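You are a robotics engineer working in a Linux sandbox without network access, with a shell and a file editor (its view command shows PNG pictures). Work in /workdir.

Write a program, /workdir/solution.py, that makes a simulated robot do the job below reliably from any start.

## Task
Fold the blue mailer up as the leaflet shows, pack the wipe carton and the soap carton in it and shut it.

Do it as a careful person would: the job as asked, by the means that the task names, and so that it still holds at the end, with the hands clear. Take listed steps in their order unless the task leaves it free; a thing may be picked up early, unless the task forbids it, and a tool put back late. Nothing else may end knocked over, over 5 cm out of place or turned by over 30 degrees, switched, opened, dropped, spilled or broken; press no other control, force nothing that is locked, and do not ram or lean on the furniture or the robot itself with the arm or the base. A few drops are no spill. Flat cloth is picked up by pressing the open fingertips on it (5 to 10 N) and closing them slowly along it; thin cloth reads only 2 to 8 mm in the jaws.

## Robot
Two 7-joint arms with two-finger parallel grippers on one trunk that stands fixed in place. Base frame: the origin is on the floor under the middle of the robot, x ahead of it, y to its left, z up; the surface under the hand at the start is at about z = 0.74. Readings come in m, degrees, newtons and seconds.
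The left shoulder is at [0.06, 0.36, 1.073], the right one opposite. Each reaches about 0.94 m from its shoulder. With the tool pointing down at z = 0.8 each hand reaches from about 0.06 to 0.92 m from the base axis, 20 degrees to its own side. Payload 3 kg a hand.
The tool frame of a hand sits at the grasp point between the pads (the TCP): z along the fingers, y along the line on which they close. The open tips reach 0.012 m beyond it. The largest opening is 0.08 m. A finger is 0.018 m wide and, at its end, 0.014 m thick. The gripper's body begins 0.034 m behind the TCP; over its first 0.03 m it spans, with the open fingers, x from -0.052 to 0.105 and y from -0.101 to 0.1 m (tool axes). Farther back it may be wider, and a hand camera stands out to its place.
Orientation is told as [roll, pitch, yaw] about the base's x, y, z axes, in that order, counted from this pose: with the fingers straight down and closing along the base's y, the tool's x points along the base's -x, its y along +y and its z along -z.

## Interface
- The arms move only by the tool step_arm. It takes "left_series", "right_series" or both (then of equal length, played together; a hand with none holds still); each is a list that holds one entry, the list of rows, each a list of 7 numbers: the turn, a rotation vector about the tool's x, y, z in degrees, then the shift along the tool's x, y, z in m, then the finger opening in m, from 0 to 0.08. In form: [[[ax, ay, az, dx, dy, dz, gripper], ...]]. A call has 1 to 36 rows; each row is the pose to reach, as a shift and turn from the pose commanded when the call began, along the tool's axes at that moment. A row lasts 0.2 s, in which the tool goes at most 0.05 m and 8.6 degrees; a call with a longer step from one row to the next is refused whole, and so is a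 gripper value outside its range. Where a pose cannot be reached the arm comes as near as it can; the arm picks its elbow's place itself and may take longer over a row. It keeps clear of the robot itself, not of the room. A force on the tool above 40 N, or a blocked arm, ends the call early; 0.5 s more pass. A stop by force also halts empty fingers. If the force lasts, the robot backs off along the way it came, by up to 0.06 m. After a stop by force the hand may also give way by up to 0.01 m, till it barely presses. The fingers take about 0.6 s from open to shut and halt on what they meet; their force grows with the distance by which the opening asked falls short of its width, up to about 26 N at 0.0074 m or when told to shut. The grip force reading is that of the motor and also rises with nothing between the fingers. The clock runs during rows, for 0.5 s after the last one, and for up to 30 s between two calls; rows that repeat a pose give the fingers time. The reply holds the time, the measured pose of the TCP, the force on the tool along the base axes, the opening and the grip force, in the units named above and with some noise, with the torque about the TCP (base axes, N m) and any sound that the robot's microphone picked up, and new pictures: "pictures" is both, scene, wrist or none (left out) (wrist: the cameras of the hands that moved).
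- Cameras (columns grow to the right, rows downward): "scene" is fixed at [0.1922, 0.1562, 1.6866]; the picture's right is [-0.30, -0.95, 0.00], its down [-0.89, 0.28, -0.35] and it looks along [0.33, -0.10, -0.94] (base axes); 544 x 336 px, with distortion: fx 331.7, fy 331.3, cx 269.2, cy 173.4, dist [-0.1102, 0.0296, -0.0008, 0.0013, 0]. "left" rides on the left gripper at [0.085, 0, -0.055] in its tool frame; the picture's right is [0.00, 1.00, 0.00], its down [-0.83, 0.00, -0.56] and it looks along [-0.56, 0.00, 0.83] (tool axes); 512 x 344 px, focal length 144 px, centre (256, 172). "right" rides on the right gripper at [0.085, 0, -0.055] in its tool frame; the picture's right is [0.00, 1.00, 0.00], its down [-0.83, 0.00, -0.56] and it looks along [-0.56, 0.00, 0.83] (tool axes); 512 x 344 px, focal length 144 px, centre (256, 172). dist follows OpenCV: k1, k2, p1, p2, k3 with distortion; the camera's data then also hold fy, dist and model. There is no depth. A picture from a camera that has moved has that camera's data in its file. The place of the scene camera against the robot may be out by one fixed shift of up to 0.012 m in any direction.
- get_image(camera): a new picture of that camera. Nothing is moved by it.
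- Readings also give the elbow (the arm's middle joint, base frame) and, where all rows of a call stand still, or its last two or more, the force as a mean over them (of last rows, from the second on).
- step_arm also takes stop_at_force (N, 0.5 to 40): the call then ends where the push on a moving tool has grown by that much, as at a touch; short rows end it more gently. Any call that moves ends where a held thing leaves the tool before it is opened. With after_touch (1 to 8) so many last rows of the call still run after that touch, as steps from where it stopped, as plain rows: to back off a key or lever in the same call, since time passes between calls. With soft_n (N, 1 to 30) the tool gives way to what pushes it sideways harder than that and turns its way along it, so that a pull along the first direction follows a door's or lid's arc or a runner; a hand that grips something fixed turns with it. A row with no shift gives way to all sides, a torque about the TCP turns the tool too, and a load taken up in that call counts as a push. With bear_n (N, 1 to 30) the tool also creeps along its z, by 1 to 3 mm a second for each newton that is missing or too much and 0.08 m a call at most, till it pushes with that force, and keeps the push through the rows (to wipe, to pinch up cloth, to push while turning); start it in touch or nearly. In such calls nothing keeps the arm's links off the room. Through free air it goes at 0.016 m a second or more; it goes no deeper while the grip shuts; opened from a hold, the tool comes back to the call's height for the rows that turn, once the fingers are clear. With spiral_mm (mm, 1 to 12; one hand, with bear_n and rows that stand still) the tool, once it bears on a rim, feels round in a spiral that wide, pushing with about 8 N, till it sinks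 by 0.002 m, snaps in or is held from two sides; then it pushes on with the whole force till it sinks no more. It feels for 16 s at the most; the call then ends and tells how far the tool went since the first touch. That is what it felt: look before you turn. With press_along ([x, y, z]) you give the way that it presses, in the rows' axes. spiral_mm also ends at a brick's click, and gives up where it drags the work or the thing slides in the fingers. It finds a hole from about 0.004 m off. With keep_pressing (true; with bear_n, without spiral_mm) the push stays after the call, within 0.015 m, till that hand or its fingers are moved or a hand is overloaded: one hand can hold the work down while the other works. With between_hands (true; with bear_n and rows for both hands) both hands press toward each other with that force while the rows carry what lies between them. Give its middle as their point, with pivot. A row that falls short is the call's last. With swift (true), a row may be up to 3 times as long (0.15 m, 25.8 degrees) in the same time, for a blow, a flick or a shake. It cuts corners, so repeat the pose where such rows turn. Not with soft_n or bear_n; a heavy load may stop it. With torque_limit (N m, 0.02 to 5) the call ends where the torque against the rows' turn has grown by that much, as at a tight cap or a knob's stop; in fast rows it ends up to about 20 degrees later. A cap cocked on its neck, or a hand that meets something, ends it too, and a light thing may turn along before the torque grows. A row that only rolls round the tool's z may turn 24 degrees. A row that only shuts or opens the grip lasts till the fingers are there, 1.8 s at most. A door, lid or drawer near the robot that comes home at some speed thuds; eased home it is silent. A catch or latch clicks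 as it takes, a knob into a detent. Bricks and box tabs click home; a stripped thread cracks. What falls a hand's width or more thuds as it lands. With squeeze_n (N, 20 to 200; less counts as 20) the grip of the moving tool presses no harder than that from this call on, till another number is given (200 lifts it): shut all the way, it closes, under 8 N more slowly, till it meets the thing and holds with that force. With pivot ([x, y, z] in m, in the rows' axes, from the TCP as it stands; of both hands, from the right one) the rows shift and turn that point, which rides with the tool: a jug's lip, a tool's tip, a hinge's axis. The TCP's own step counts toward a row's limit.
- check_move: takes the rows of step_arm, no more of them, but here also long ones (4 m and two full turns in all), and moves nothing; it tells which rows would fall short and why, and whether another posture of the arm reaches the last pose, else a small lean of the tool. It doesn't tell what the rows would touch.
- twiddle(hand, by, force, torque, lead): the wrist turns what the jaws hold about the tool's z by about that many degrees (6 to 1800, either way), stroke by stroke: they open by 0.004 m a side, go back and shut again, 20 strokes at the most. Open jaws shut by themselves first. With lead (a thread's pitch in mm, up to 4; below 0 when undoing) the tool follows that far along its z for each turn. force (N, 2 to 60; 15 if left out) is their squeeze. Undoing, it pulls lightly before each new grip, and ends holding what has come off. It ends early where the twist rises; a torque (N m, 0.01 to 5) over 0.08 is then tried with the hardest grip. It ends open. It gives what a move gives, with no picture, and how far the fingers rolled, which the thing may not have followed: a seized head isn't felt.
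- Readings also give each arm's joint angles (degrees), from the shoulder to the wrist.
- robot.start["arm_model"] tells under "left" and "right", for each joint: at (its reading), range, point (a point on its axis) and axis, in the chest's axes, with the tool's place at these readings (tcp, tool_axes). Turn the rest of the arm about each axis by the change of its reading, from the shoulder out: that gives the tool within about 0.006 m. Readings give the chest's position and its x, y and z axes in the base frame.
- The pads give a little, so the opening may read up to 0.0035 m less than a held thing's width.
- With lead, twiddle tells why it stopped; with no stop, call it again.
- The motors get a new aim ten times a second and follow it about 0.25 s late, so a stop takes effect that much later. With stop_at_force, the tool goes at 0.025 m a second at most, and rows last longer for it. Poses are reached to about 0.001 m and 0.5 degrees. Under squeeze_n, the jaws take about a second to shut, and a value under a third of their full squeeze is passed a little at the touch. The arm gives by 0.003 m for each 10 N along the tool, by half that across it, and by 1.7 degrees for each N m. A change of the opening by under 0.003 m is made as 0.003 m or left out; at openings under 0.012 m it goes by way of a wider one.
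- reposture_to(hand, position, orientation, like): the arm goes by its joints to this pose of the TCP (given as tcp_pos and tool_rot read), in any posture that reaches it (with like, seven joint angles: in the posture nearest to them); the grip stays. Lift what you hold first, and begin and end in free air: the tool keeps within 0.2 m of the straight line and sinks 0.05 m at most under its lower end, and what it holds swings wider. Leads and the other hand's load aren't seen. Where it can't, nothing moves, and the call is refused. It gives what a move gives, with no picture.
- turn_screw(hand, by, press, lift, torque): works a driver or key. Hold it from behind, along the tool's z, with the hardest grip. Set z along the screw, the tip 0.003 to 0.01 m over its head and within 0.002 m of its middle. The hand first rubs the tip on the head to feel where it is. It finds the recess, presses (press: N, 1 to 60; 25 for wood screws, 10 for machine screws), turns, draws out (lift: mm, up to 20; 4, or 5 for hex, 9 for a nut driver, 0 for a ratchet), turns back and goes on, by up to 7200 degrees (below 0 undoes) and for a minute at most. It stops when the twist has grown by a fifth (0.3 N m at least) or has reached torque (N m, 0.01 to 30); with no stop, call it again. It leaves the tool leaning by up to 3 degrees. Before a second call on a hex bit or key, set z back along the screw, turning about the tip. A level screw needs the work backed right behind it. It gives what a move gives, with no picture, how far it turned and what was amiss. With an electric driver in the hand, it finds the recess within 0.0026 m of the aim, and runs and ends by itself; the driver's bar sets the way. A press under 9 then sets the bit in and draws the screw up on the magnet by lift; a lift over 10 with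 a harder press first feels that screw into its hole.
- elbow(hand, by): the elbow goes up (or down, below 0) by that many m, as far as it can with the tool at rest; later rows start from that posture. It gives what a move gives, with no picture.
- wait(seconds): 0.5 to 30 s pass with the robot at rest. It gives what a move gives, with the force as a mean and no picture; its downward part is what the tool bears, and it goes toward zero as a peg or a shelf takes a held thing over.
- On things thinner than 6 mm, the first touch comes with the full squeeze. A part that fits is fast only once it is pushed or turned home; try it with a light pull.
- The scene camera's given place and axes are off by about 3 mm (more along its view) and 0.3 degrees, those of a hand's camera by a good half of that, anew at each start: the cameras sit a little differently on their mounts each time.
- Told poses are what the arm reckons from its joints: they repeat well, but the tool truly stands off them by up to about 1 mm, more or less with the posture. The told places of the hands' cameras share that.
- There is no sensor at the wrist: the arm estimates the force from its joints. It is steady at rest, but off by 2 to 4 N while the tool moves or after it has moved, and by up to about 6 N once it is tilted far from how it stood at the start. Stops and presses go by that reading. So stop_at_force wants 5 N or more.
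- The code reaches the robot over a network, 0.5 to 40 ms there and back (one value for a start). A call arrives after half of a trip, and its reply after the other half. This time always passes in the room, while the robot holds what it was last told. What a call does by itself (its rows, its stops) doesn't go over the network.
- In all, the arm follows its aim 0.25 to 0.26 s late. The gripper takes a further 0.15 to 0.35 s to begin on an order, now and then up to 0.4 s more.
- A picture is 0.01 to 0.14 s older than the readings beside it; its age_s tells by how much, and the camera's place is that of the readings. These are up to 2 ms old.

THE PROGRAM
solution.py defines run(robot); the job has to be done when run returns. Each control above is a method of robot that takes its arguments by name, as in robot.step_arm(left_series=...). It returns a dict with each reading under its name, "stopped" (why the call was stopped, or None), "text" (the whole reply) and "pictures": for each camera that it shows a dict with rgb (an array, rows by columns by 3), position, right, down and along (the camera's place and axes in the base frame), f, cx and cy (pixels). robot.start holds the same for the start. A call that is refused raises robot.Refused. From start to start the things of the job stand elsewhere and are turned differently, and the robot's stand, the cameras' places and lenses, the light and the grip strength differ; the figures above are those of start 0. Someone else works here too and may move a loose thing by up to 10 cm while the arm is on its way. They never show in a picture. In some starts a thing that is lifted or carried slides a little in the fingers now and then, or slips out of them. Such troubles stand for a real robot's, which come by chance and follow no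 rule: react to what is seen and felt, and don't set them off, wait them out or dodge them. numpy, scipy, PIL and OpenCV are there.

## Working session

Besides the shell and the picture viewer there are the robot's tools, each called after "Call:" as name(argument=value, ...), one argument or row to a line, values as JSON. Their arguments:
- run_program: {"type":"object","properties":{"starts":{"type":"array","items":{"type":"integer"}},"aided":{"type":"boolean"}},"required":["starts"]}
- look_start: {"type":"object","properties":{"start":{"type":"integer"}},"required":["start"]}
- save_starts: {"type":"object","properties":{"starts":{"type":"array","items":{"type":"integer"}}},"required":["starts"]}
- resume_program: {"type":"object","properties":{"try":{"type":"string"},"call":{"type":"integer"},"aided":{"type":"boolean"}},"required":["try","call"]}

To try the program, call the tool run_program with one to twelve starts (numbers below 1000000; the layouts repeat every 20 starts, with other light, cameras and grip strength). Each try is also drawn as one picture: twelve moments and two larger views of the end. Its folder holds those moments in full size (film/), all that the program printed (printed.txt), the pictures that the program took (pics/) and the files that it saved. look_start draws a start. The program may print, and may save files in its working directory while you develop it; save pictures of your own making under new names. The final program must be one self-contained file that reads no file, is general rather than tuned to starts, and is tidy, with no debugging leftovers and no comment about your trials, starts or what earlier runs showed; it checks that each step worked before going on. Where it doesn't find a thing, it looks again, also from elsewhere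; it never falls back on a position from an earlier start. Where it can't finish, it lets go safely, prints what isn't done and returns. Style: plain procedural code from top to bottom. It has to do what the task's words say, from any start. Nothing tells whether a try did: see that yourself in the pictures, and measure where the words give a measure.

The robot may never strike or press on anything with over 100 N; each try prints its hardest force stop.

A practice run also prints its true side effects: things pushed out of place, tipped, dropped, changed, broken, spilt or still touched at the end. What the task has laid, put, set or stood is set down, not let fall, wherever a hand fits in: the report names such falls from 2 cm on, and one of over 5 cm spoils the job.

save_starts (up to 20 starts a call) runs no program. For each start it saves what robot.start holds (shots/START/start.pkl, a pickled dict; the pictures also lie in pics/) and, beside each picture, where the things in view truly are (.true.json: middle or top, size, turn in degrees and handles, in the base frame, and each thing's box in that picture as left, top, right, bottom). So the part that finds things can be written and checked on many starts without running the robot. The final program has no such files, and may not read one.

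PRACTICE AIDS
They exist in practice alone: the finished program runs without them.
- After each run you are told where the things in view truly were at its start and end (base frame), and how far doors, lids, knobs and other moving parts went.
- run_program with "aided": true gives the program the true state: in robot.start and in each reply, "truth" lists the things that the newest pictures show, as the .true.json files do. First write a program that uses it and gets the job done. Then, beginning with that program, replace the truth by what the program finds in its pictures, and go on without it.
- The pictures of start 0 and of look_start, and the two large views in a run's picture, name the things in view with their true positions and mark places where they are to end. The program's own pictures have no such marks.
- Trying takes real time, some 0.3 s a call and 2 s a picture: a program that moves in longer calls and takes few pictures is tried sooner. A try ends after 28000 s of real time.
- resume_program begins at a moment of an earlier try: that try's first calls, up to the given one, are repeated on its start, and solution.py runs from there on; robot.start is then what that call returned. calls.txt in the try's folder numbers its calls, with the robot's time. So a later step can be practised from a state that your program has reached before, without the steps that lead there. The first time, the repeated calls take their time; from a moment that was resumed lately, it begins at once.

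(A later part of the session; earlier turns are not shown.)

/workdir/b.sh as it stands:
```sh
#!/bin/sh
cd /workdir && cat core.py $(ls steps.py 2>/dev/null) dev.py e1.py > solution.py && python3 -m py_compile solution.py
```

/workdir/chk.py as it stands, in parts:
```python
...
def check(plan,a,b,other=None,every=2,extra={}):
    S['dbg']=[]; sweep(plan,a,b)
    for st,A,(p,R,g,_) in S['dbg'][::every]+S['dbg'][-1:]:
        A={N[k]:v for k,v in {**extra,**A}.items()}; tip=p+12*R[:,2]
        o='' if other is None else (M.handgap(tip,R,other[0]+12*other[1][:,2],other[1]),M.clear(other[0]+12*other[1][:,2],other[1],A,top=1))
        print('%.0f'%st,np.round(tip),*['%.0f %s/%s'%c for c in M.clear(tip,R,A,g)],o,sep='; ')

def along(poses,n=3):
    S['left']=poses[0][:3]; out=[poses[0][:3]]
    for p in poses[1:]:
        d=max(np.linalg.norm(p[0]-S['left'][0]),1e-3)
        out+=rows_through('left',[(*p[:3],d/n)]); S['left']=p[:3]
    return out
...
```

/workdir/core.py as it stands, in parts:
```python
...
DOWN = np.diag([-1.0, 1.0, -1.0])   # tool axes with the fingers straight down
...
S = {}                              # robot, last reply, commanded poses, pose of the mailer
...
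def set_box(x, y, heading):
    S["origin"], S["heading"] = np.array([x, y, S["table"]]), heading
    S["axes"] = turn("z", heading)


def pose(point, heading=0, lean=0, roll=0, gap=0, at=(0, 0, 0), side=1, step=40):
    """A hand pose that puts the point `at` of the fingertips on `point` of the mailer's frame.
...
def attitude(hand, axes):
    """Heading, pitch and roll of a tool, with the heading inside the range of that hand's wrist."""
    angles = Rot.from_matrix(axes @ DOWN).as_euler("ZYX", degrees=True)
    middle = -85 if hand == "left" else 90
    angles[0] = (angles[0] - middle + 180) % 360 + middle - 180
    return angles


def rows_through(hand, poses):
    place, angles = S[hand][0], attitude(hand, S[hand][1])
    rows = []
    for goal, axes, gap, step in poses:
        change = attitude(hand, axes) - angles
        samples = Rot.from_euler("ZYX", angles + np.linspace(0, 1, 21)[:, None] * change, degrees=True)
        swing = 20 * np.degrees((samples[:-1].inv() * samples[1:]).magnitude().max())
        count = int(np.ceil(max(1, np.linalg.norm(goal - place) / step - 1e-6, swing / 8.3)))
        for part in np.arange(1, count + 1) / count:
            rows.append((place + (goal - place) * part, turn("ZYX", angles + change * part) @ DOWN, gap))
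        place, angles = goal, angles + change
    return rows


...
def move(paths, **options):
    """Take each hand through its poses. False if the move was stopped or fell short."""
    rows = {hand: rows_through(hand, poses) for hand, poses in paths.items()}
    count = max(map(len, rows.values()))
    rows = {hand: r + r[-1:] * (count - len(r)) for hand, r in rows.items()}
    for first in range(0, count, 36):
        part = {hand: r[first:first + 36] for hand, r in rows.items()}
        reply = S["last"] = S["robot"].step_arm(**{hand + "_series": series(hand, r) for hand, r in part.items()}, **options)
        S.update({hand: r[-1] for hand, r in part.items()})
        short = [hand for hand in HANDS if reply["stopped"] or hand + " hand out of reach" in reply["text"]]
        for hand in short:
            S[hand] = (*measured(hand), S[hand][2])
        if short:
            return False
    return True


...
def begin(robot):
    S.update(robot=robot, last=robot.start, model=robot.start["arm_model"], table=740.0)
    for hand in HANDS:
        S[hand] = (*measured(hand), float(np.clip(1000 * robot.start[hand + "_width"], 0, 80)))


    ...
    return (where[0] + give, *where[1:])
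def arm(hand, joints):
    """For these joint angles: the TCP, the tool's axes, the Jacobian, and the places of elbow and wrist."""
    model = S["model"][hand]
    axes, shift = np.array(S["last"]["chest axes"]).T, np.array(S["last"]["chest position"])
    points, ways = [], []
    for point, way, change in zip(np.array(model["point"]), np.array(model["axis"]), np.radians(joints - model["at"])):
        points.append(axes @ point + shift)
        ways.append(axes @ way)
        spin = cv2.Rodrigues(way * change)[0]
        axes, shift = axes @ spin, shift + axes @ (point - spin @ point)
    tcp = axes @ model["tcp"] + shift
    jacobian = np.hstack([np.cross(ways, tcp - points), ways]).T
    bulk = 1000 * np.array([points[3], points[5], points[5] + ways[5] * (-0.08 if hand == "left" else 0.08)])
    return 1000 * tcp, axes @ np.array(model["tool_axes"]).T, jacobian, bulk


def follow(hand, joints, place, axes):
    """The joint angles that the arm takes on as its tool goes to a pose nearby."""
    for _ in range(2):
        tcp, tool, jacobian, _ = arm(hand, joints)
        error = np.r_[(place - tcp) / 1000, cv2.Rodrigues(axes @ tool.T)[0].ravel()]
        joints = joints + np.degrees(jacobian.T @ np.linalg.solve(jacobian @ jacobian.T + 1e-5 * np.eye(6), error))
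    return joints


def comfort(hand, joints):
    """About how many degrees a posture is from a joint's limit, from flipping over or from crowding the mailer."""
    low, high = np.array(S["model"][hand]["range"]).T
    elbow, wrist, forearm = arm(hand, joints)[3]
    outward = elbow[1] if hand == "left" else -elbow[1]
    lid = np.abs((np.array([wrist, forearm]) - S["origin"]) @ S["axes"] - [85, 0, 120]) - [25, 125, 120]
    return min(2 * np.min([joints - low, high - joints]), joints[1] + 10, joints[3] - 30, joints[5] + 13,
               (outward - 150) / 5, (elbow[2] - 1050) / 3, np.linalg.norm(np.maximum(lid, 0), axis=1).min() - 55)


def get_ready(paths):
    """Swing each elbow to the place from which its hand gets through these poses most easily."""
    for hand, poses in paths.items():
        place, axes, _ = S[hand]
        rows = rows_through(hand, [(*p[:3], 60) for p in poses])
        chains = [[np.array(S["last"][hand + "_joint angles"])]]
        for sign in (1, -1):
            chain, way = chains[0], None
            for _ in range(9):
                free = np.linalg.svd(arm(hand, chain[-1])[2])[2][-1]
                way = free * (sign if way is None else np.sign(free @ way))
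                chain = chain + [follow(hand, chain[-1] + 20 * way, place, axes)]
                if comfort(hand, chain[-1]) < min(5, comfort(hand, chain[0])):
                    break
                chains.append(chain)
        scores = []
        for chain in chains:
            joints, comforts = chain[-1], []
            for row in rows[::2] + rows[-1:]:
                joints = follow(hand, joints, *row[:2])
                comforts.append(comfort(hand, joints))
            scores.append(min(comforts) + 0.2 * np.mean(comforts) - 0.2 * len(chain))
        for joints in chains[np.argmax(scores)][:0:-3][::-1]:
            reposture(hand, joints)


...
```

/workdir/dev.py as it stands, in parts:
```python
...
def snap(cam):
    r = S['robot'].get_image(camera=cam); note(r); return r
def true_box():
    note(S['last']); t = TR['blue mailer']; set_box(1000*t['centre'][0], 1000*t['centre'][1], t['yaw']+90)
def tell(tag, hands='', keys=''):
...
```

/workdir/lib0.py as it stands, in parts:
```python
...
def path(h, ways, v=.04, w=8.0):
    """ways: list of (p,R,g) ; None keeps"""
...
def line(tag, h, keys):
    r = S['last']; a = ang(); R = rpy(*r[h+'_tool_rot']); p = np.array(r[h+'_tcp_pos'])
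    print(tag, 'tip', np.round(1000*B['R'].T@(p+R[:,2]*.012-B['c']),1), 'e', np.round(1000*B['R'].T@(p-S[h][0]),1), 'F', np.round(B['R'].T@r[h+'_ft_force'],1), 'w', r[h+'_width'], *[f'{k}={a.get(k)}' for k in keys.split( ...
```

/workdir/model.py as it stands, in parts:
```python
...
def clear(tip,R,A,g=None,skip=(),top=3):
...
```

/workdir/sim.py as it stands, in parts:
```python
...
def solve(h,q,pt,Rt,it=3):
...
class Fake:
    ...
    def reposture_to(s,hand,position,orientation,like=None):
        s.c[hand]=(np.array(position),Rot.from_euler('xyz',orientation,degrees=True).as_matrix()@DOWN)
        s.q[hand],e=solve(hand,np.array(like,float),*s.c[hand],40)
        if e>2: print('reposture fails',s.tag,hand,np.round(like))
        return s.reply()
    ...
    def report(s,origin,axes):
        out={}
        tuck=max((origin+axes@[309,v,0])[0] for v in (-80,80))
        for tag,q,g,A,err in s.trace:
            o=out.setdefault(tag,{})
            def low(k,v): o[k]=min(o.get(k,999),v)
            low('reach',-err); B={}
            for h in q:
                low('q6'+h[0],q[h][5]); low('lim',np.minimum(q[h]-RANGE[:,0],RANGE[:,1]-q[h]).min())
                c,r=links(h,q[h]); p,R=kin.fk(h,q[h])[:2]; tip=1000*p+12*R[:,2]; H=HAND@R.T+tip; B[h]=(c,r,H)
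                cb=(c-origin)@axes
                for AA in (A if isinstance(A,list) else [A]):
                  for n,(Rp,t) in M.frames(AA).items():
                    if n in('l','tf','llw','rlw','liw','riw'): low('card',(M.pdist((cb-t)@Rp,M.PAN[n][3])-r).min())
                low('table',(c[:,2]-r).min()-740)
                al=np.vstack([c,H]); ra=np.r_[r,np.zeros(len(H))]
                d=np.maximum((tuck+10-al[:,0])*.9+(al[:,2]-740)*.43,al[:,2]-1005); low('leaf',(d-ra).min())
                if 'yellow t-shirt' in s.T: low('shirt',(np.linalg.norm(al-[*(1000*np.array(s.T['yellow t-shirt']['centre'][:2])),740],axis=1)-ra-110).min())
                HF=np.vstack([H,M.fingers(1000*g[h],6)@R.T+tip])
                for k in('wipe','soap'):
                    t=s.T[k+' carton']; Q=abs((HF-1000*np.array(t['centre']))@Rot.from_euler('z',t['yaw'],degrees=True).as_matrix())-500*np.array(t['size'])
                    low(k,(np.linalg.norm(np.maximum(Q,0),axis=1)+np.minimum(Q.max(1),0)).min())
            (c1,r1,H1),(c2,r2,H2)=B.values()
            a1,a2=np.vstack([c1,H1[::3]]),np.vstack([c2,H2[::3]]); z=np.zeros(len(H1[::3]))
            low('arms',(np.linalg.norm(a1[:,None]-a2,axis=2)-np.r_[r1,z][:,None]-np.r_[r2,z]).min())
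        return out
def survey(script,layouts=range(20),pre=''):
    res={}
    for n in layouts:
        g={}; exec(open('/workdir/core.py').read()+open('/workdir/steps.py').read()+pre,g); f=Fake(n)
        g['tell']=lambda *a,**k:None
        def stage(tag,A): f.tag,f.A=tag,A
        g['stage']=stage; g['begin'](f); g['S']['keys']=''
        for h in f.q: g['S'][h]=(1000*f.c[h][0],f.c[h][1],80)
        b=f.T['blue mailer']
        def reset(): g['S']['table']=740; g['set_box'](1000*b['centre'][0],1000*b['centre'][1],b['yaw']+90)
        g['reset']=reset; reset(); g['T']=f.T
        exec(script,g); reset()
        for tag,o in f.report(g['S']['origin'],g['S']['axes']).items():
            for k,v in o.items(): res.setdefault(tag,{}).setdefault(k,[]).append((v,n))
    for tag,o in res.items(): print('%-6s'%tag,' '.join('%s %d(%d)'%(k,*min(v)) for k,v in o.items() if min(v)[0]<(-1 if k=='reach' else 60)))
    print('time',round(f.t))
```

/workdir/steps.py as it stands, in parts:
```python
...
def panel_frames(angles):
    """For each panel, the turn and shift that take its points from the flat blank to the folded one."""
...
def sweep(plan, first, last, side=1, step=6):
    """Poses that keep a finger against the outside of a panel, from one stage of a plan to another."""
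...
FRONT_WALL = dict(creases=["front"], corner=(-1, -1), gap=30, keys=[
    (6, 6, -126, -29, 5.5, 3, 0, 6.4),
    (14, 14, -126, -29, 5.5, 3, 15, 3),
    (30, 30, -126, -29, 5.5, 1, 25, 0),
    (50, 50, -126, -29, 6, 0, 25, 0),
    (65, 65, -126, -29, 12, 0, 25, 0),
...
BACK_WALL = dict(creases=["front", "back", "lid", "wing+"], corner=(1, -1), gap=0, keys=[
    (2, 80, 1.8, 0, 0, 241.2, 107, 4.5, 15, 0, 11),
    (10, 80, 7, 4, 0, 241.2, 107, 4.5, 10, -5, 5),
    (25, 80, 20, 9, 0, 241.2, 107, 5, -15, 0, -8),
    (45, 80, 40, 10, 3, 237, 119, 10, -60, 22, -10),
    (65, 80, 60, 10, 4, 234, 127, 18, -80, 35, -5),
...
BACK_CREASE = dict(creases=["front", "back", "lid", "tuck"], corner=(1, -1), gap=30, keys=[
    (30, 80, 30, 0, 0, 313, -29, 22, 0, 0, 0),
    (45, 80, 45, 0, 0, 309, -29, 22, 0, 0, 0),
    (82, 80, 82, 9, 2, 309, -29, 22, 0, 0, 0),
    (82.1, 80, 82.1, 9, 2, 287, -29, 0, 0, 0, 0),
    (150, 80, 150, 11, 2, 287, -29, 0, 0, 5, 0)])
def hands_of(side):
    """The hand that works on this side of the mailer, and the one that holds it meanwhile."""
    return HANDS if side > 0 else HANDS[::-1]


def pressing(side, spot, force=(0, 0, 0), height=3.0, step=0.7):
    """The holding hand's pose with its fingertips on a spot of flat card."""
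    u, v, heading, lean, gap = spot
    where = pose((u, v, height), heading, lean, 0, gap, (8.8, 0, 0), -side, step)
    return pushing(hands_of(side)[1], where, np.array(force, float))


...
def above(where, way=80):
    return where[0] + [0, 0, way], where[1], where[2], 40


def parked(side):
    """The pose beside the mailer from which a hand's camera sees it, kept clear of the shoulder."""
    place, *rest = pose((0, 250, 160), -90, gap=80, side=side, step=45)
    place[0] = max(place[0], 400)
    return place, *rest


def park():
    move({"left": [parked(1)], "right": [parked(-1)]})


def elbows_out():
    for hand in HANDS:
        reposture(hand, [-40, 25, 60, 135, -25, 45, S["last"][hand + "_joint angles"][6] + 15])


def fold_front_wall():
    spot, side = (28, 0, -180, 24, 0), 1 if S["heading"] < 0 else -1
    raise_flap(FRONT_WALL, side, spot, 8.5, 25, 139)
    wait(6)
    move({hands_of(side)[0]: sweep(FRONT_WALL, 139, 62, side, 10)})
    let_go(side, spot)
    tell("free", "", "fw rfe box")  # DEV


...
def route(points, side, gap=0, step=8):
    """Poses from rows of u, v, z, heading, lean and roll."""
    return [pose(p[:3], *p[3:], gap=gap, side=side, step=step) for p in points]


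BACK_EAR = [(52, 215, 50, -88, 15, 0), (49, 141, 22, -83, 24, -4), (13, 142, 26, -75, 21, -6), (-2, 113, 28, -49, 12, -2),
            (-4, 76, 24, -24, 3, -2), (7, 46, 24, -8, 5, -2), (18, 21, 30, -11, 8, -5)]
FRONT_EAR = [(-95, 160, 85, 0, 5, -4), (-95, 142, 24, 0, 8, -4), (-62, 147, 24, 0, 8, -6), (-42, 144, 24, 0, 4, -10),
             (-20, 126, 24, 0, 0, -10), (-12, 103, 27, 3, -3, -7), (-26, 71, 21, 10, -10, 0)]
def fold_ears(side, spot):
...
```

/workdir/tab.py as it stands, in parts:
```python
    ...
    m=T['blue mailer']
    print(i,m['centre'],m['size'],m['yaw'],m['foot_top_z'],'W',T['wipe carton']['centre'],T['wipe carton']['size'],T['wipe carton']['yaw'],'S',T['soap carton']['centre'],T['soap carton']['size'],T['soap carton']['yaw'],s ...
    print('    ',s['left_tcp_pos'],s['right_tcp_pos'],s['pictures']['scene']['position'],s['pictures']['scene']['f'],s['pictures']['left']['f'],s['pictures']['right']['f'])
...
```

```bash
cd /workdir && cat > post.py <<'EOF'
"""best achievable comfort of a path on each layout"""
import sim,numpy as np,kin
def load(n):
    g={}; exec((open('core.py').read()+open('steps.py').read()).replace("    return min(2 * np.min(","    return MIN(2 * np.min("),g); f=sim.Fake(n)
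    def MIN(*a): g['why']=a; return min(a)
    g['MIN']=MIN; g['begin'](f)
    for h in f.q: g['S'][h]=(1000*f.c[h][0],f.c[h][1],80)
    b=f.T['blue mailer']; g['set_box'](1000*b['centre'][0],1000*b['centre'][1],b['yaw']+90)
    g['elbows_out'](); g['park'](); return g,f
def test(expr,lay=(1,4,2,14,3,13,8,17,0,12),sides=(1,-1),show=False):
  for side in sides:
    o=[]
    for n in lay:
        g,f=load(n); h='left' if side>0 else 'right'; g['side']=side; P=eval(expr,g)
        g['get_ready']({h:P}); f.trace=[]; q0=f.q[h]; g['move']({h:[(*p[:3],30) for p in P]})
        c=[]
        for t in f.trace: v=g['comfort'](h,t[1][h]); c.append((v,'L246oed'[int(np.argmin(g['why']))]))
        o.append('%d:%d%s'%(n,min(c)[0],'/'+min(c)[1]))
        if show: print(n,np.round(q0),np.round(f.trace[int(np.argmin([x[0] for x in c]))][1][h]),np.round(f.q[h]))
    print(side,*o)
EOF
python3 - <<'EOF'
import sys; sys.path.insert(0,'/workdir')
from post import *
test("sweep(FRONT_WALL,6,139,side)[::3]",show=True)
test("[pressing(-side,(28, 0, -180, 24, 0))]")
test("sweep(BACK_WALL,2,96,side)[::3]")
test("sweep(BACK_CREASE,36,138,side)[::3]")
test("route(BACK_EAR,side)+route(FRONT_EAR,side)")
EOF
```

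```text
1 [-90.  33. 107. 157. -48.  45. -20.] [ 94.  35. -40. 133. -41.  12. 114.] [ 94.  35. -40. 133. -41.  12. 114.]
4 [ 38. -15. -19. 162.  -9.  33. -52.] [101.  37. -47. 139. -36.   5. 108.] [101.  37. -47. 139. -36.   5. 108.]
2 [ 40. -19. -34. 163. -19.  34. -66.] [112.  41. -58. 154. -25. -14.  92.] [112.  41. -58. 154. -25. -14.  92.]
14 [-74.  80.  94. 136. -80.  86. -28.] [ -31.   76.   73.  140. -118.   78.  116.] [ -31.   75.   72.  132. -122.   74.  109.]
3 [-83.  85.  98. 155. -80.  89. -22.] [ -29.   99.   74.  153. -130.  103.  119.] [ -31.   96.   75.  147. -134.   99.  112.]
13 [-74.  79.  96. 144. -79.  85. -35.] [ -28.   75.   72.  153. -122.   78.  117.] [ -29.   74.   72.  144. -127.   75.  110.]
8 [-73.  82.  96. 142. -80.  87. -40.] [ -31.   85.   73.  146. -100.   83.   98.] [ -33.   78.   72.  148. -131.   76.  104.]
17 [-73.  66.  90. 133. -72.  74. -52.] [ -39.   58.   68.  154. -124.   57.  110.] [ -36.   60.   67.  143. -126.   55.  105.]
0 [-88.  55.  88. 136. -65.  65. -74.] [ -70.   48.   64.  168. -141.   41.   98.] [ -62.   53.   65.  157. -140.   41.   97.]
12 [-76.  52.  81. 125. -61.  63. -89.] [ -72.   43.   59.  163. -132.   30.   74.] [ -67.   54.   62.  154. -141.   29.   78.]
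1 1:-5/o 4:-6/o 2:-8/o 14:5/L 3:-16/e 13:4/L 8:8/e 17:18/L 0:12/L 12:21/L
1 [ 39.  -3. -29. 149.  -3.  34. -90.] [ 94.  37. -42. 154.   0. -24.  51.] [ 94.  37. -42. 154.   0. -24.  51.]
4 [ 58.  -6. -46. 151.  -8.  34. -81.] [ 94.  36. -35. 151.  18. -20.  40.] [ 94.  36. -35. 151.  18. -20.  40.]
2 [ 33. -10.  -9. 157.  -3.  33. -65.] [103.  38. -48. 138. -46.   0. 110.] [103.  38. -48. 138. -46.   0. 110.]
14 [-71.  80.  94. 135. -80.  86. -26.] [ -27.   76.   73.  137. -116.   78.  117.] [ -27.   75.   72.  129. -121.   74.  110.]
3 [ 51. -20. -40. 163. -23.  35. -54.] [ 52. -18. -36. 165. -21.  31. -43.] [118.  39. -55. 152. -17.  -5.  94.]
13 [ 41. -18. -29. 164. -16.  33. -48.] [ 42. -16. -25. 165. -14.  30. -37.] [109.  35. -53. 146. -37.   5. 115.]
8 [ 53. -20. -41. 163. -23.  35. -37.] [ 54. -17. -37. 164. -21.  31. -26.] [115.  37. -52. 146. -16.   9. 105.]
17 [ 34. -13. -11. 161.  -5.  32. -44.] [ 90.  35. -37. 131. -37.  16. 114.] [ 90.  35. -37. 131. -37.  16. 114.]
0 [-55.  20.  92. 146. -32.  39.  -2.] [ 88.  43. -19. 106. -19.  38. 115.] [ 86.  44. -25. 107. -24.  36. 113.]
12 [ 20.   3.  24. 142.  -2.  35.  -6.] [ 86.  52. -19.  89. -10.  51. 119.] [ 85.  50. -24.  95. -15.  48. 116.]
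-1 1:-11/6 4:-6/6 2:-7/o 14:3/L 3:-7/2 13:-5/2 8:-6/2 17:-5/o 0:-12/o 12:-16/o
1 1:-31/2 4:-26/d 2:-24/d 14:-25/d 3:-26/2 13:-29/2 8:-28/2 17:-23/d 0:-23/d 12:-24/d
-1 1:-24/d 4:-24/d 2:-25/d 14:-31/d 3:-24/d 13:-25/d 8:-27/d 17:-29/d 0:-45/d 12:-47/d
1 1:-14/d 4:-47/d 2:-51/d 14:-52/d 3:-36/d 13:-50/d 8:-51/d 17:-44/d 0:-46/d 12:-46/d
-1 1:-52/d 4:-53/d 2:-51/d 14:-51/d 3:-46/d 13:-36/d 8:-30/d 17:-41/d 0:24/e 12:14/L
1 1:30/L 4:0/2 2:-1/2 14:-15/4 3:35/L 13:26/o 8:26/o 17:22/e 0:21/L 12:23/L
-1 1:4/2 4:6/2 2:4/2 14:2/4 3:-1/2 13:-1/2 8:-1/2 17:1/2 0:14/L 12:6/o
1 1:2/6 4:-18/d 2:-24/d 14:22/e 3:0/d 13:22/d 8:25/e 17:24/e 0:26/e 12:30/e
-1 1:1/6 4:1/6 2:1/2 14:22/e 3:-24/d 13:-24/d 8:-55/d 17:-55/d 0:-21/d 12:-10/6
```

```bash
cd /workdir && python3 - <<'EOF'
s=open('core.py').read()
s=s[:s.index("def arm(")]+'''def arm(hand, joints):
    """For these joint angles: the TCP, the tool's axes, the Jacobian, and points in elbow, forearm and wrist."""
    model = S["model"][hand]
    axes, shift = np.array(S["last"]["chest axes"]).T, np.array(S["last"]["chest position"])
    points, ways = [], []
    for point, way, change in zip(np.array(model["point"]), np.array(model["axis"]), np.radians(joints - model["at"])):
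        points.append(axes @ point + shift)
        ways.append(axes @ way)
        spin = cv2.Rodrigues(way * change)[0]
        axes, shift = axes @ spin, shift + axes @ (point - spin @ point)
    tcp = axes @ model["tcp"] + shift
    jacobian = np.hstack([np.cross(ways, tcp - points), ways]).T
    bulk = [points[3], (points[3] + points[5]) / 2, points[5], points[5] + ways[5] * (-0.08 if hand == "left" else 0.08), points[6]]
    return 1000 * tcp, axes @ np.array(model["tool_axes"]).T, jacobian, 1000 * np.array(bulk)


def follow(hand, joints, place, axes, rounds=2):
    """The joint angles that the arm takes on as its tool goes to a pose nearby."""
    for _ in range(rounds):
        tcp, tool, jacobian, _ = arm(hand, joints)
        error = np.r_[(place - tcp) / 1000, cv2.Rodrigues(axes @ tool.T)[0].ravel()]
        change = np.degrees(jacobian.T @ np.linalg.solve(jacobian @ jacobian.T + 1e-5 * np.eye(6), error))
        joints = joints + change / max(1, np.abs(change).max() / 30)
    return joints


def rehearse(hand, joints, poses, others):
    """How much room an arm keeps, on its way through these poses, from its limits, the lid and the other arm."""
    low, high = np.array(S["model"][hand]["range"]).T
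    rooms, trail = [], []
    lid_axes, lid_shift = panel_frames(S["angles"])["lid"]
    for place, axes, _ in rows_through(hand, [(*p[:3], 90) for p in poses], arm(hand, joints)[:2], 16):
        joints = follow(hand, joints, place, axes)
        bulk = arm(hand, joints)[3]
        lid = np.abs(((bulk[:4] - S["origin"]) @ S["axes"] - lid_shift) @ lid_axes - [200, 0, 10]) - [105, 125, 20]
        rooms.append(min(2 * np.min([joints - low, high - joints]), joints[3] - 30, joints[5] + 13,
                         (bulk[0, 1] if hand == "left" else -bulk[0, 1]) / 6, (bulk[0, 2] - 1050) / 3,
                         np.linalg.norm(np.maximum(lid, 0), axis=1).min() - 55,
                         np.linalg.norm(bulk[:4, None] - others, axis=2).min(initial=999) / 2 - 60))
        trail.append(bulk)
    return min(rooms) + 0.1 * np.mean(rooms), np.vstack(trail)


def get_ready(paths):
    """Where the way through these poses needs it, swing an arm's elbow round, high above the table."""
    others = np.zeros((0, 3))
    for hand, poses in paths.items():
        rest = parked(1 if hand == "left" else -1)
        high = above(rest, 150)
        room, trail = rehearse(hand, np.array(S["last"][hand + "_joint angles"]), poses + [rest], others)
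        choice = None
        for swing in range(-45, 76, 15) if room < 22 else ():
            guess = np.array([-70 * np.sign(swing), abs(swing), 90 * np.sign(swing), 140, -swing, 50, swing - 75.0])
            joints = follow(hand, guess, *high[:2], 8)
            result = rehearse(hand, joints, [high, rest] + poses + [rest], others)
            if result[0] > room + 2:
                choice, (room, trail) = joints, result
        S.setdefault("rooms", []).append((hand, room, choice))  # DEV
        if choice is not None:
            move({hand: [high]})
            S["last"] = S["robot"].reposture_to(hand=hand, position=(high[0] / 1000).tolist(), like=choice.tolist(),
                                                orientation=Rot.from_matrix(high[1] @ DOWN).as_euler("xyz", degrees=True).tolist())
            move({hand: [rest]})
        others = trail


'''
s=s.replace('''def rows_through(hand, poses):
    place, angles = S[hand][0], attitude(hand, S[hand][1])
''','''def rows_through(hand, poses, start, most=8.3):
    place, angles = start[0], attitude(hand, start[1])
''').replace("swing / 8.3","swing / most").replace("rows_through(hand, poses) for","rows_through(hand, poses, S[hand]) for").replace("table=740.0)","table=740.0, angles={})")
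open('core.py','w').write(s)
s=open('chk.py').read().replace("[(*p[:3],d/n)])","[(*p[:3],d/n)],S['left'])"); open('chk.py','w').write(s)
s=open('steps.py').read()
s=s[:s.index("def elbows_out")]+s[s.index("def fold_front_wall"):]
open('steps.py','w').write(s)
EOF
python3 - <<'EOF'
exec(open('/workdir/chk.py').read())
FW = dict(creases=["front"], corner=(1, -1), gap=30, keys=[
    (6, 6, -126, 29, 5.5, -183, 0, 6.4),
    (14, 14, -126, 29, 5.5, -183, -12, 3),
    (30, 30, -126, 29, 5.5, -181, -18, 0),
    (50, 50, -126, 29, 6, -180, -12, 0),
    (75, 75, -126, 29, 12, -180, -8, 0)])
check(FW,6,75,pressing(1,(40,0,-180,10,60)),3)
o=pressing(1,(0,205,-90,8,75))
print()
follow(route([(-135,20,60,-180,0,0),(-135,20,18,-180,0,0),(-112,20,24,-180,0,0),(-75,20,45,-180,0,0),(-45,20,45,-180,0,0),(-33,20,36,-180,-5,0)],1,30),dict(fw=30,bw=44),'fw',2,o)
EOF
```

```text
6; [-137.   -2.    4.]; 0 fing/fw; 31 body/fw; 31 body/lfe; (22, [(45.0, 'cam', 'table')])
18; [-133.   -2.   13.]; 0 fing/fw; 35 body/fw; 36 body/lfe; (45, [(45.0, 'cam', 'table')])
29; [-127.   -2.   22.]; 1 fing/fw; 38 body/fw; 39 body/lfe; (52, [(45.0, 'cam', 'table')])
40; [-120.   -2.   33.]; 0 fing/fw; 39 body/fw; 71 block/table; (42, [(45.0, 'cam', 'table')])
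52; [-111.   -2.   41.]; -0 fing/fw; 83 block/table; 83 body/table; (28, [(45.0, 'cam', 'table')])
64; [-101.   -3.   46.]; -3 fing/fw; 88 body/table; 89 block/table; (15, [(45.0, 'cam', 'table')])
75; [-89.  -4.  48.]; -6 fing/fw; 91 body/table; 93 block/table; (2, [(45.0, 'cam', 'table')])
75; [-89.  -4.  48.]; -6 fing/fw; 91 body/table; 93 block/table; (2, [(45.0, 'cam', 'table')])

30; [-135.   20.   60.]; 106 body/table; 113 block/table; 117 cam/table; 103
30; [-135.   20.   39.]; 85 body/table; 92 block/table; 96 cam/table; 102
30; [-135.   20.   18.]; 30 body/fw; 31 body/lfe; 36 body/rfe; 102
38; [-124.   20.   21.]; 26 body/fw; 27 body/lfe; 33 body/rfe; 101
53; [-112.   20.   24.]; 18 body/fw; 19 body/lfe; 27 body/rfe; 101
73; [-94.  20.  34.]; 19 body/fw; 21 body/lfe; 28 body/rfe; 93
91; [-75.  20.  45.]; 28 body/fw; 29 body/lfe; 35 body/rfe; 85
109; [-60.  20.  45.]; 30 body/fw; 32 body/lfe; 37 body/rfe; 79
125; [-45.  20.  45.]; 38 body/fw; 91 body/table; 98 block/table; 76
133; [-39.  20.  40.]; 39 body/fw; 40 body/lfe; 45 body/rfe; 74
141; [-33.  20.  36.]; 80 body/table; 84 block/table; 100 cam/table; 73
```

```bash
cd /workdir && cat > post.py <<'EOF'
"""best achievable room of a path on each layout"""
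import sim,numpy as np,kin
def load(n,pre=''):
    g={}; exec((open('core.py').read()+open('steps.py').read()+pre).replace("rooms.append(min(","rooms.append(MIN("),g); f=sim.Fake(n)
    g['why']=[]
    def MIN(*a): g['why'].append((min(a),'L46oeda'[int(np.argmin(a))])); return min(a)
    g['MIN']=MIN; g['begin'](f)
    for h in f.q: g['S'][h]=(1000*f.c[h][0],f.c[h][1],80)
    b=f.T['blue mailer']; g['set_box'](1000*b['centre'][0],1000*b['centre'][1],b['yaw']+90)
    g['park'](); return g,f
def test(expr,A={},lay=(1,4,2,14,3,13,8,17,0,12),sides=(1,-1),show=False,pre=''):
  print(expr[:70])
  for side in sides:
    o=[]
    for n in lay:
        g,f=load(n,pre); h='left' if side>0 else 'right'; g['side']=side; P=eval(expr,g); g['S']['angles']=A
        g['get_ready']({h:P}); g['why'].clear(); g['rehearse'](h,f.q[h],P,np.zeros((0,3)))
        o.append('%d:%d%s'%(n,*min(g['why'])))
        if show: q0=f.q[h]; g['move']({h:P}); print(n,np.round(q0),np.round(f.q[h]))
    print('  ',side,*o)
EOF
python3 - <<'EOF'
import sys; sys.path.insert(0,'/workdir')
from post import *
pre='''
FW = dict(creases=["front"], corner=(1, -1), gap=30, keys=[(6, 6, -126, 29, 5.5, -183, 0, 6.4),(14, 14, -126, 29, 5.5, -183, -12, 3),(30, 30, -126, 29, 5.5, -181, -18, 0),(60, 60, -126, 29, 6, -180, -15, 0)])
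F0 = dict(creases=["front"], corner=(-1, -1), gap=30, keys=[(6, 6, -126, -29, 5.5, 3, 0, 6.4),(14, 14, -126, -29, 5.5, 3, 12, 3),(30, 30, -126, -29, 5.5, 1, 18, 0),(60, 60, -126, -29, 6, 0, 15, 0)])
'''
test("sweep(FW,6,60,side)[::3]",pre=pre)
test("sweep(F0,6,60,side)[::3]",pre=pre)
test("sweep(FRONT_WALL,6,139,side)[::3]")
test("[pressing(-side,(40, 0, -180, 15, 0))]")
test("sweep(BACK_WALL,2,96,side)[::3]")
test("sweep(BACK_CREASE,36,138,side)[::3]")
test("route(BACK_EAR,side)+route(FRONT_EAR,side)",dict(back=80))
test("[pressing(-side,(0,200,-90,8,75))]",dict(back=80))
EOF
```

```text
sweep(FW,6,60,side)[::3]
   1 1:206 4:33L 2:24L 14:51e 3:29L 13:42L 8:40L 17:46L 0:21L 12:25L
   -1 1:40L 4:41L 2:41L 14:49e 3:25L 13:29L 8:30L 17:226 0:20o 12:24o
sweep(F0,6,60,side)[::3]
   1 1:18o 4:20o 2:18o 14:15o 3:20L 13:19o 8:20o 17:36e 0:20o 12:22o
   -1 1:18o 4:17o 2:206 14:166 3:20L 13:17o 8:18o 17:17o 0:10o 12:8o
sweep(FRONT_WALL,6,139,side)[::3]
   1 1:13o 4:14o 2:16o 14:8o 3:13L 13:16o 8:17o 17:24L 0:15o 12:18L
   -1 1:13o 4:13o 2:16o 14:12o 3:14L 13:17o 8:18o 17:11o 0:9o 12:7o
[pressing(-side,(40, 0, -180, 15, 0))]
   1 1:34L 4:30L 2:24L 14:41o 3:28L 13:37o 8:38o 17:40o 0:446 12:476
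   -1 1:41o 4:39o 2:36o 14:42o 3:24L 13:23L 8:23L 17:34L 0:34o 12:376
sweep(BACK_WALL,2,96,side)[::3]
   1 1:33e 4:29e 2:30L 14:27e 3:236 13:31o 8:30o 17:30o 0:35o 12:31o
   -1 1:34o 4:33o 2:206 14:24e 3:346 13:34e 8:27L 17:386 0:336 12:146
sweep(BACK_CREASE,36,138,side)[::3]
   1 1:36o 4:38o 2:44e 14:44 3:36o 13:31o 8:31o 17:284 0:20L 12:23L
   -1 1:35o 4:33o 2:34o 14:-170L 3:38L 13:37L 8:36L 17:40o 0:29o 12:24L
route(BACK_EAR,side)+route(FRONT_EAR,side)
   1 1:1d 4:16 2:8L 14:24e 3:13L 13:27L 8:24e 17:206 0:28L 12:24e
   -1 1:23e 4:26L 2:14d 14:24e 3:4L 13:-6L 8:-27d 17:9d 0:7o 12:7o
[pressing(-side,(0,200,-90,8,75))]
   1 1:42L 4:39L 2:34e 14:246 3:38L 13:206 8:216 17:296 0:306 12:22d
   -1 1:236 4:216 2:436 14:246 3:30L 13:26L 8:22L 17:40L 0:536 12:546
```

```bash
cd /workdir && python3 - <<'EOF'
import sys; sys.path.insert(0,'/workdir')
from post import *
import copy,cv2
im=np.full((560,900,3),255,np.uint8)
px=lambda P:np.array([[500-p[1],950-p[0]] for p in P]).astype(np.int32)-[0,150]
for n,T in sim.LAY.items():
    for k,c in (('wipe carton',(0,150,0)),('soap carton',(200,0,200)),('blue mailer',(255,120,0))):
        t=T[k]; a=np.radians(t['yaw']); R=np.array([[np.cos(a),-np.sin(a)],[np.sin(a),np.cos(a)]])
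        cv2.polylines(im,[px([1000*np.array(t['centre'][:2])+R@(500*np.array(t['size'][:2])*s) for s in ((1,1),(1,-1),(-1,-1),(-1,1))])],True,c,1)
    if 'yellow t-shirt' in T: cv2.polylines(im,[px(1000*np.array(T['yellow t-shirt']['corners']))],True,(0,200,220),1)
for x in range(300,800,100): cv2.line(im,(0,800-x),(900,800-x),(200,200,200)); cv2.putText(im,str(x),(0,800-x),0,.5,(0,0,0))
for y in range(-300,500,100): cv2.line(im,(500-y,0),(500-y,560),(200,200,200)); cv2.putText(im,str(y),(500-y,550),0,.5,(0,0,0))
cv2.imwrite('v/a.png',im)
import post
for i,(x,y) in enumerate(((400,0),(420,0),(440,0),(460,0),(480,0))):
    sim.LAY[i]=copy.deepcopy(sim.LAY[i]); sim.LAY[i]['blue mailer'].update(centre=[x/1000,y/1000,.741],yaw=-90)
test("route(BACK_EAR,side)+route(FRONT_EAR,side)",dict(back=80),lay=range(5),sides=(1,),show=True)
test("route(BACK_EAR[1:],side)",dict(back=80),lay=range(5),sides=(1,))
test("route(FRONT_EAR,side)",dict(back=80),lay=range(5),sides=(1,))
EOF
```

```text
route(BACK_EAR,side)+route(FRONT_EAR,side)
0 [-90.  64. 100. 157. -70.  70. -24.] [-46.  83.  74. 138. -87.  73.  98.]
1 [-87.  64.  98. 153. -71.  70. -25.] [-45.  82.  74. 135. -85.  72.  96.]
2 [-87.  50.  97. 151. -62.  59. -31.] [-36.  60.  65. 133. -69.  52.  90.]
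3 [-83.  50.  95. 148. -63.  60. -31.] [-36.  61.  65. 130. -68.  53.  87.]
4 [-80.  51.  93. 144. -63.  61. -32.] [-35.  61.  64. 127. -66.  54.  85.]
   1 0:14d 1:15e 2:17L 3:25d 4:29d
route(BACK_EAR[1:],side)
   1 0:11d 1:16d 2:21d 3:25d 4:29d
route(FRONT_EAR,side)
   1 0:13L 1:20L 2:25L 3:31L 4:37L
```

View /workdir/v/a.png

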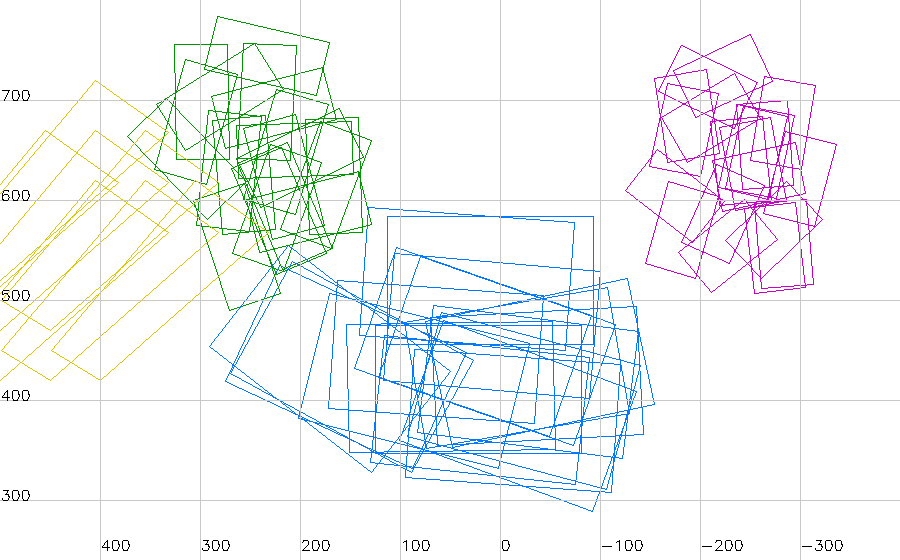

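```bash
cd /workdir && python3 - <<'EOF'
s=open('steps.py').read()
s+='''

def slide_mailer(x, y, heading):
    """Take the mailer by its front wall and slide it to this place on the table."""
    side = 1 if S["heading"] > 0 else -1
    hand = hands_of(side)[0]

    def at(z, gap, step):
        return pose((-64 - 0.12 * z, 35, z), -90, 0, -7, gap, side=side, step=step)

    get_ready({hand: [at(35, 0, 40)]})
    move({hand: [at(110, 50, 40), at(35, 50, 20), at(35, 0, 20)]})
    move({hand: [at(35, 0, 20)]})
    set_box(x, y, heading)
    move({hand: [at(35, 0, 15)]})
    move({hand: [at(35, 50, 20)]})
    move({hand: [at(110, 50, 30)]})
'''
open('steps.py','w').write(s)
EOF
cat > e1.py <<'EOF'

def trial():
    set_box(414,50,.4); S['angles']=dict(back=80)
    slide_mailer(445,-5,0)
    park(); snap('right'); tell('slid','','fw bw box'); true_box()
    fold_ears(1,(0,195,-90,8,75))
    park(); snap('right'); snap('left'); tell('C1','','fw bw lfe lbe box'); true_box()
    print([(h[0],round(r)) for h,r,c in S['rooms']])
EOF
./b.sh
```

```text
(no output)
```

Call:
resume_program(
  try="runs/028_start2",
  call=56,
  aided=true,
)

```text
start 2: the program ran to its end; ended at 185 s after 25 calls; force stops 1, the hardest at 40 N; side effects: mailer right inner is still touched; mailer left front ear is still touched; picture: runs/030_start2/film.png
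truly, at the start (base frame, m): blue mailer middle [0.413, 0.049, 0.741], turned -89.0 degrees; wipe carton middle [0.625, 0.256, 0.749], turned 5.0 degrees; blue mailer inside top [0.417, 0.049, 0.743], turned -89.0 degrees; soap carton middle [0.554, -0.228, 0.749], turned -51.0 degrees; blue mailer left lid wing middle [0.603, 0.166, 0.741], turned to 0.0 degrees (shut 90.0, open 0.0); blue mailer left back ear middle [0.506, 0.178, 0.741], turned to 0.0 degrees (shut 90.0, open 0.0); blue mailer left wall top middle [0.411, 0.219, 0.741], turned to 0.0 degrees (shut 90.0, open 0.0); blue mailer left inner wall middle [0.411, 0.253, 0.741], turned to 0.0 degrees (shut 90.0, open 0.0); blue mailer left outer wall middle [0.412, 0.184, 0.741], turned to 0.0 degrees (shut 90.0, open 0.0); blue mailer lid middle [0.603, 0.051, 0.741], turned to 0.0 degrees (shut 90.0, open 0.0); blue mailer back wall middle [0.509, 0.05, 0.741], turned to -0.0 degrees (shut 90.0, open 0.0); yellow t-shirt middle [0.521, 0.45, 0.772], its own corners (two of the hem, then the upper outer ends) [[0.442, 0.445, 0.741], [0.514, 0.454, 0.741], [0.57, 0.351, 0.741], [0.466, 0.526, 0.741]], the middle of its top edge [0.605, 0.427, 0.745], 20% lying open; blue mailer tuck flap middle [0.693, 0.052, 0.741], turned to -0.0 degrees (shut 90.0, open 0.0); blue mailer left front ear middle [0.318, 0.177, 0.741], turned to -0.0 degrees (shut 90.0, open 0.0); mailer leaflet middle [0.835, 0.014, 0.873], turned -92.0 degrees; blue mailer right lid wing middle [0.605, -0.065, 0.741], turned to 0.0 degrees (shut 90.0, open 0.0)
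truly, at the end (base frame, m): blue mailer middle [0.446, -0.014, 0.741], turned -92.0 degrees; wipe carton middle [0.625, 0.256, 0.749], turned 5.0 degrees; blue mailer inside top [0.45, -0.014, 0.743], turned -92.0 degrees; soap carton middle [0.554, -0.228, 0.749], turned -51.0 degrees; blue mailer right wall top middle [0.441, -0.183, 0.742], turned to -0.5 degrees (shut 90.0, open 0.0); blue mailer left front ear middle [0.409, 0.103, 0.772], turned to 56.3 degrees (shut 90.0, open 0.0); blue mailer right inner wall middle [0.44, -0.218, 0.742], turned to 0.5 degrees (shut 90.0, open 0.0); blue mailer right outer wall middle [0.442, -0.149, 0.742], turned to 0.0 degrees (shut 90.0, open 0.0); blue mailer left outer wall middle [0.45, 0.121, 0.742], turned to 0.0 degrees (shut 90.0, open 0.0); blue mailer left wall top middle [0.451, 0.156, 0.742], turned to 1.1 degrees (shut 90.0, open 0.0); blue mailer left inner wall middle [0.452, 0.191, 0.742], turned to 0.3 degrees (shut 90.0, open 0.0); blue mailer right front ear middle [0.377, -0.14, 0.772], turned to -1.2 degrees (shut 90.0, open 0.0); blue mailer left back ear middle [0.496, 0.089, 0.779], turned to 81.4 degrees (shut 90.0, open 0.0); blue mailer right back ear middle [0.517, -0.144, 0.77], turned to -1.1 degrees (shut 90.0, open 0.0); blue mailer front wall middle [0.382, -0.012, 0.773], turned to 89.6 degrees (shut 90.0, open 0.0); blue mailer right lid wing middle [0.547, -0.132, 0.862], turned to 1.3 degrees (shut 90.0, open 0.0)
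truly, parts that move: blue mailer left lid wing turns from 90 (shut) to 0 (open) degrees: 0 at the start, 0 to 0 on the way, 0 at the end; blue mailer left back ear turns from 90 (shut) to 0 (open) degrees: 0 at the start, -1.2 to 140.6 on the way, 81.4 at the end; blue mailer left wall top turns from 90 (shut) to 0 (open) degrees: 0 at the start, -0.3 to 1.1 on the way, 1.1 at the end; blue mailer left inner wall turns from 90 (shut) to 0 (open) degrees: 0 at the start, 0 to 0.3 on the way, 0.3 at the end; blue mailer left outer wall turns from 90 (shut) to 0 (open) degrees: 0 at the start, -0.2 to 0.1 on the way, 0 at the end; blue mailer lid turns from 90 (shut) to 0 (open) degrees: 0 at the start, 0 to 1.3 on the way, 0.1 at the end; blue mailer back wall turns from 90 (shut) to 0 (open) degrees: -0 at the start, -0 to 83.1 on the way, 71.5 at the end; blue mailer tuck flap turns from 90 (shut) to 0 (open) degrees: -0 at the start, -0 to 1.5 on the way, 1.4 at the end
slid fw=None bw=None box [-8  0  1] 0.0 0
be L [ 13.3 142.2  26.2] e [0.3 0.2 0.2] F [2 2 0] w80.0 bw=None lbe=16.8 box [-1  0  2] 0.0 0
be L [ -2.  113.   28.2] e [0.  0.  0.2] F [0 2 0] w80.0 bw=None lbe=46.0 box [-1  0  2] 0.0 0
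be L [-4.  76.  24.8] e [ 0.  -0.   0.8] F [0 4 1] w80.0 bw=83.1 lbe=80.1 box [-1  0  2] 0.0 0
be L [ 6.8 46.  24.1] e [-0.2 -0.1  0.1] F [-1  3 -1] w80.0 bw=80.6 lbe=110.5 box [-1  0  2] 0.0 0
be L [17.2 21.  30. ] e [-0.8 -0.  -0. ] F [-2  2 -1] w80.0 bw=71.5 lbe=140.6 box [-1  0  2] 0.0 0
held L [17.4 21.2 29.9] e [-0.6  0.2 -0.1] F [-1  2  0] w80.0 fw=79.3 bw=71.5 lbe=140.5 box [-1  0  2] 0.0 0
free fw=79.3 bw=71.5 lbe=81.6 lfe=-1.1 box [-1  0  2] 0.0 0
fe L [-62.4 146.9  24.2] e [-0.4 -0.2  0.2] F [-3  0 -1] w0.0 fw=88.6 lfe=18.3 box [ 0 -1  2] 0.0 0
fe L [-42.3 144.4  24.1] e [-0.3  0.4  0.1] F [-2  2  0] w0.0 fw=93.2 lfe=41.7 box [ 1 -1  2] 0.0 0
!! stopped in row 4 (right hand): F at 40 N 
STOPPED L [-25.7 132.1  25.4] e [0. 0. 0.] F [ 0  2 -1] w0.0 R [   0.5 -188.3    5. ] e [0. 0. 0.] F [1 0 1] w75.0
```

```bash
cd /workdir && grep -h -o "stopped in row[^;]*" runs/*/printed.txt | cut -c1-150; python3 - <<'EOF'
import pickle
L=pickle.load(open('/workdir/runs/030_start2/log.pkl','rb'))
for r,c in L[-12:]: print(r['t'],r['right_ft_force'],r['right_moment'],r['right_tcp_pos'],r['right_tool_rot'],r['right_width'])
print(L[-1][0]['text'][-700:]); print(L[-1][0]['right_joint angles'],L[-1][0]['left_joint angles'])
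EOF
```

```text
stopped in row 10 (right hand): the force on the tool passed its limit at 40 N (the readings are from after the stop)
stopped in row 1 (right hand): the force on the tool passed its limit at 40 N (the readings are from after the stop)
stopped in row 1 (left hand): the force on the tool passed its limit at 40 N (the readings are from after the stop)
stopped in row 2 (right hand): the force on the tool passed its limit at 40 N (the readings are from after the stop)
stopped in row 2 (right hand): the force on the tool passed its limit at 40 N (the readings are from after the stop)
stopped in row 8 (left hand): the force on the tool passed its limit at 40 N (the readings are from after the stop)
stopped in row 1 (right hand): the force on the tool passed its limit at 40 N (the readings are from after the stop)
stopped in row 8 (left hand): the force on the tool passed its limit at 40 N (the readings are from after the stop)
stopped in row 8 (left hand): the force on the tool passed its limit at 40 N (the readings are from after the stop)
stopped in row 6 (right hand): the force on the tool passed its limit at 40 N (the readings are from after the stop)
stopped in row 2 (left hand): the force on the tool passed its limit at 40 N (the readings are from after the stop)
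stopped in row 1 (left hand): the force on the tool passed its limit at 40 N (the readings are from after the stop)
stopped in row 5 (left hand): the force on the tool passed its limit at 40 N (the readings are from after the stop)
stopped in row 6 (left hand): the force on the tool passed its limit at 40 
stopped in row 1 (left hand): the force on the tool passed its limit at 40 
stopped in row 7 (left hand): the force on the tool passed its limit at 40 
stopped in row 6 (left hand): the force on the tool passed its limit at 40 
stopped in row 5 (left hand): the force on the tool passed its limit at 40 
stopped in row 7 (right hand): the force on the tool passed its limit at 40
stopped in row 12 (right hand): the force on the tool passed its limit at 4
stopped in row 3 (right hand): the force on the tool passed its limit at 41
stopped in row 1 (left hand): the force on the tool passed its limit at 40 N (the readings are from after the stop)
stopped in row 7 (right hand): the force on the tool passed its limit at 40 N (the readings are from after the stop)
stopped in row 6 (right hand): the force on the tool passed its limit at 49 N (the readings are from after the stop)
stopped in row 2 (right hand): the force on the tool passed its limit at 40 N (the readings are from after the stop)
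stopped in row 4 (right hand): the force on the tool passed its limit at 40 N (the readings are from after the stop) (hand on the other arm)
stopped in row 25 (right hand): the force on the tool passed its limit at 40 N (the readings are from after the stop) (hand on the other arm)
stopped in row 24 (right hand): the force on the tool passed its limit at 40 N (the readings are from after the stop) (hand on the other arm)
stopped in row 32 (right hand): the force on the tool passed its limit at 40 N (the readings are from after the stop) (hand on the other arm)
stopped in row 8 (right hand): the force on the tool passed its limit at 45 N (the readings are from after the stop) (hand on the other arm)
stopped in row 5 (right hand): the force on the tool passed its limit at 40 N (the readings are from after the stop) (hand on the other arm)
stopped in row 5 (right hand): the force on the tool passed its limit at 40 N (the readings are from after the stop)
stopped in row 3 (left hand): the arm was blocked (forearm on something outside)
stopped in row 4 (right hand): F at 40 N 
156.2 [0.6, -0.8, -0.1] [0.05, 0.13, 0.01] [0.4449, -0.255, 0.9118] [0.1, 0.3, 89.7] 0.08
158.1 [-0.4, 0.1, 0.7] [-0.04, -0.04, -0.08] [0.437, -0.1939, 0.7686] [-0.1, -7.7, 89.7] 0.075
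163.0 [4.8, 3.9, 23.9] [-0.03, 0.43, 0.06] [0.4373, -0.1932, 0.7564] [-0.1, -7.7, 89.7] 0.0749
164.5 [4.8, 4.2, 23.8] [-0.01, 0.41, 0.09] [0.4372, -0.1932, 0.7564] [-0.1, -7.7, 89.8] 0.0749
166.2 [4.5, 4.1, 24.1] [-0.05, 0.39, 0.06] [0.4372, -0.1932, 0.7564] [-0.1, -7.7, 89.8] 0.0749
167.8 [4.9, 4.2, 23.6] [-0.03, 0.41, 0.04] [0.4372, -0.1932, 0.7564] [-0.1, -7.6, 89.8] 0.0749
169.1 [4.8, 4.1, 23.5] [-0.04, 0.41, 0.08] [0.4372, -0.1932, 0.7564] [-0.1, -7.7, 89.8] 0.0749
170.4 [4.1, 3.8, 24.5] [-0.04, 0.35, 0.06] [0.4372, -0.1932, 0.7564] [-0.1, -7.6, 89.8] 0.0749
180.4 [3.7, 4.4, 29.2] [-0.06, 0.41, 0.04] [0.4371, -0.1933, 0.7564] [-0.1, -7.6, 89.7] 0.0749
182.0 [4.3, 4.1, 27.3] [-0.06, 0.46, -0.15] [0.4371, -0.1934, 0.7564] [-0.1, -7.6, 89.4] 0.0749
183.2 [3.2, 3.0, 27.9] [-0.05, 0.39, -0.28] [0.4371, -0.1936, 0.7564] [-0.1, -7.6, 89.2] 0.0749
184.5 [0.9, -0.2, 0.6] [0.2, -0.01, -0.12] [0.4375, -0.1948, 0.7569] [0.0, -7.3, 88.3] 0.075
2949, 0.5391, 1.2122]
right_tcp_pos: [0.4375, -0.1948, 0.7569]
right_tool_rot: [0.0, -7.3, 88.3]
right_ft_force: [0.9, -0.2, 0.6]
right_moment: [0.2, -0.01, -0.12]
right_width: 0.075
right_gripper_force: 0.0
right_joint angles: [66.4, 28.5, -33.3, 144.9, 74.9, 21.6, -124.2]
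right_elbow: [0.1859, -0.1851, 1.3179]
left joints allow a turn about the tool's z of: [290.0, -30.0]
chest position: [0.0004, 0.0001, 1.0731]
chest axes: [[1.0, -0.0002, -0.0005], [0.0002, 1.0, -0.0001], [0.0005, 0.0001, 1.0]]
stops so far: 1, the hardest at 40 N
stopped in row 4 (right hand): the force on the tool passed its limit at 40 N (the readings are from after the stop); the commanded pose is now the measured one
[66.4, 28.5, -33.3, 144.9, 74.9, 21.6, -124.2] [-52.0, 57.7, 64.8, 145.2, -90.4, 39.7, 86.3]
```

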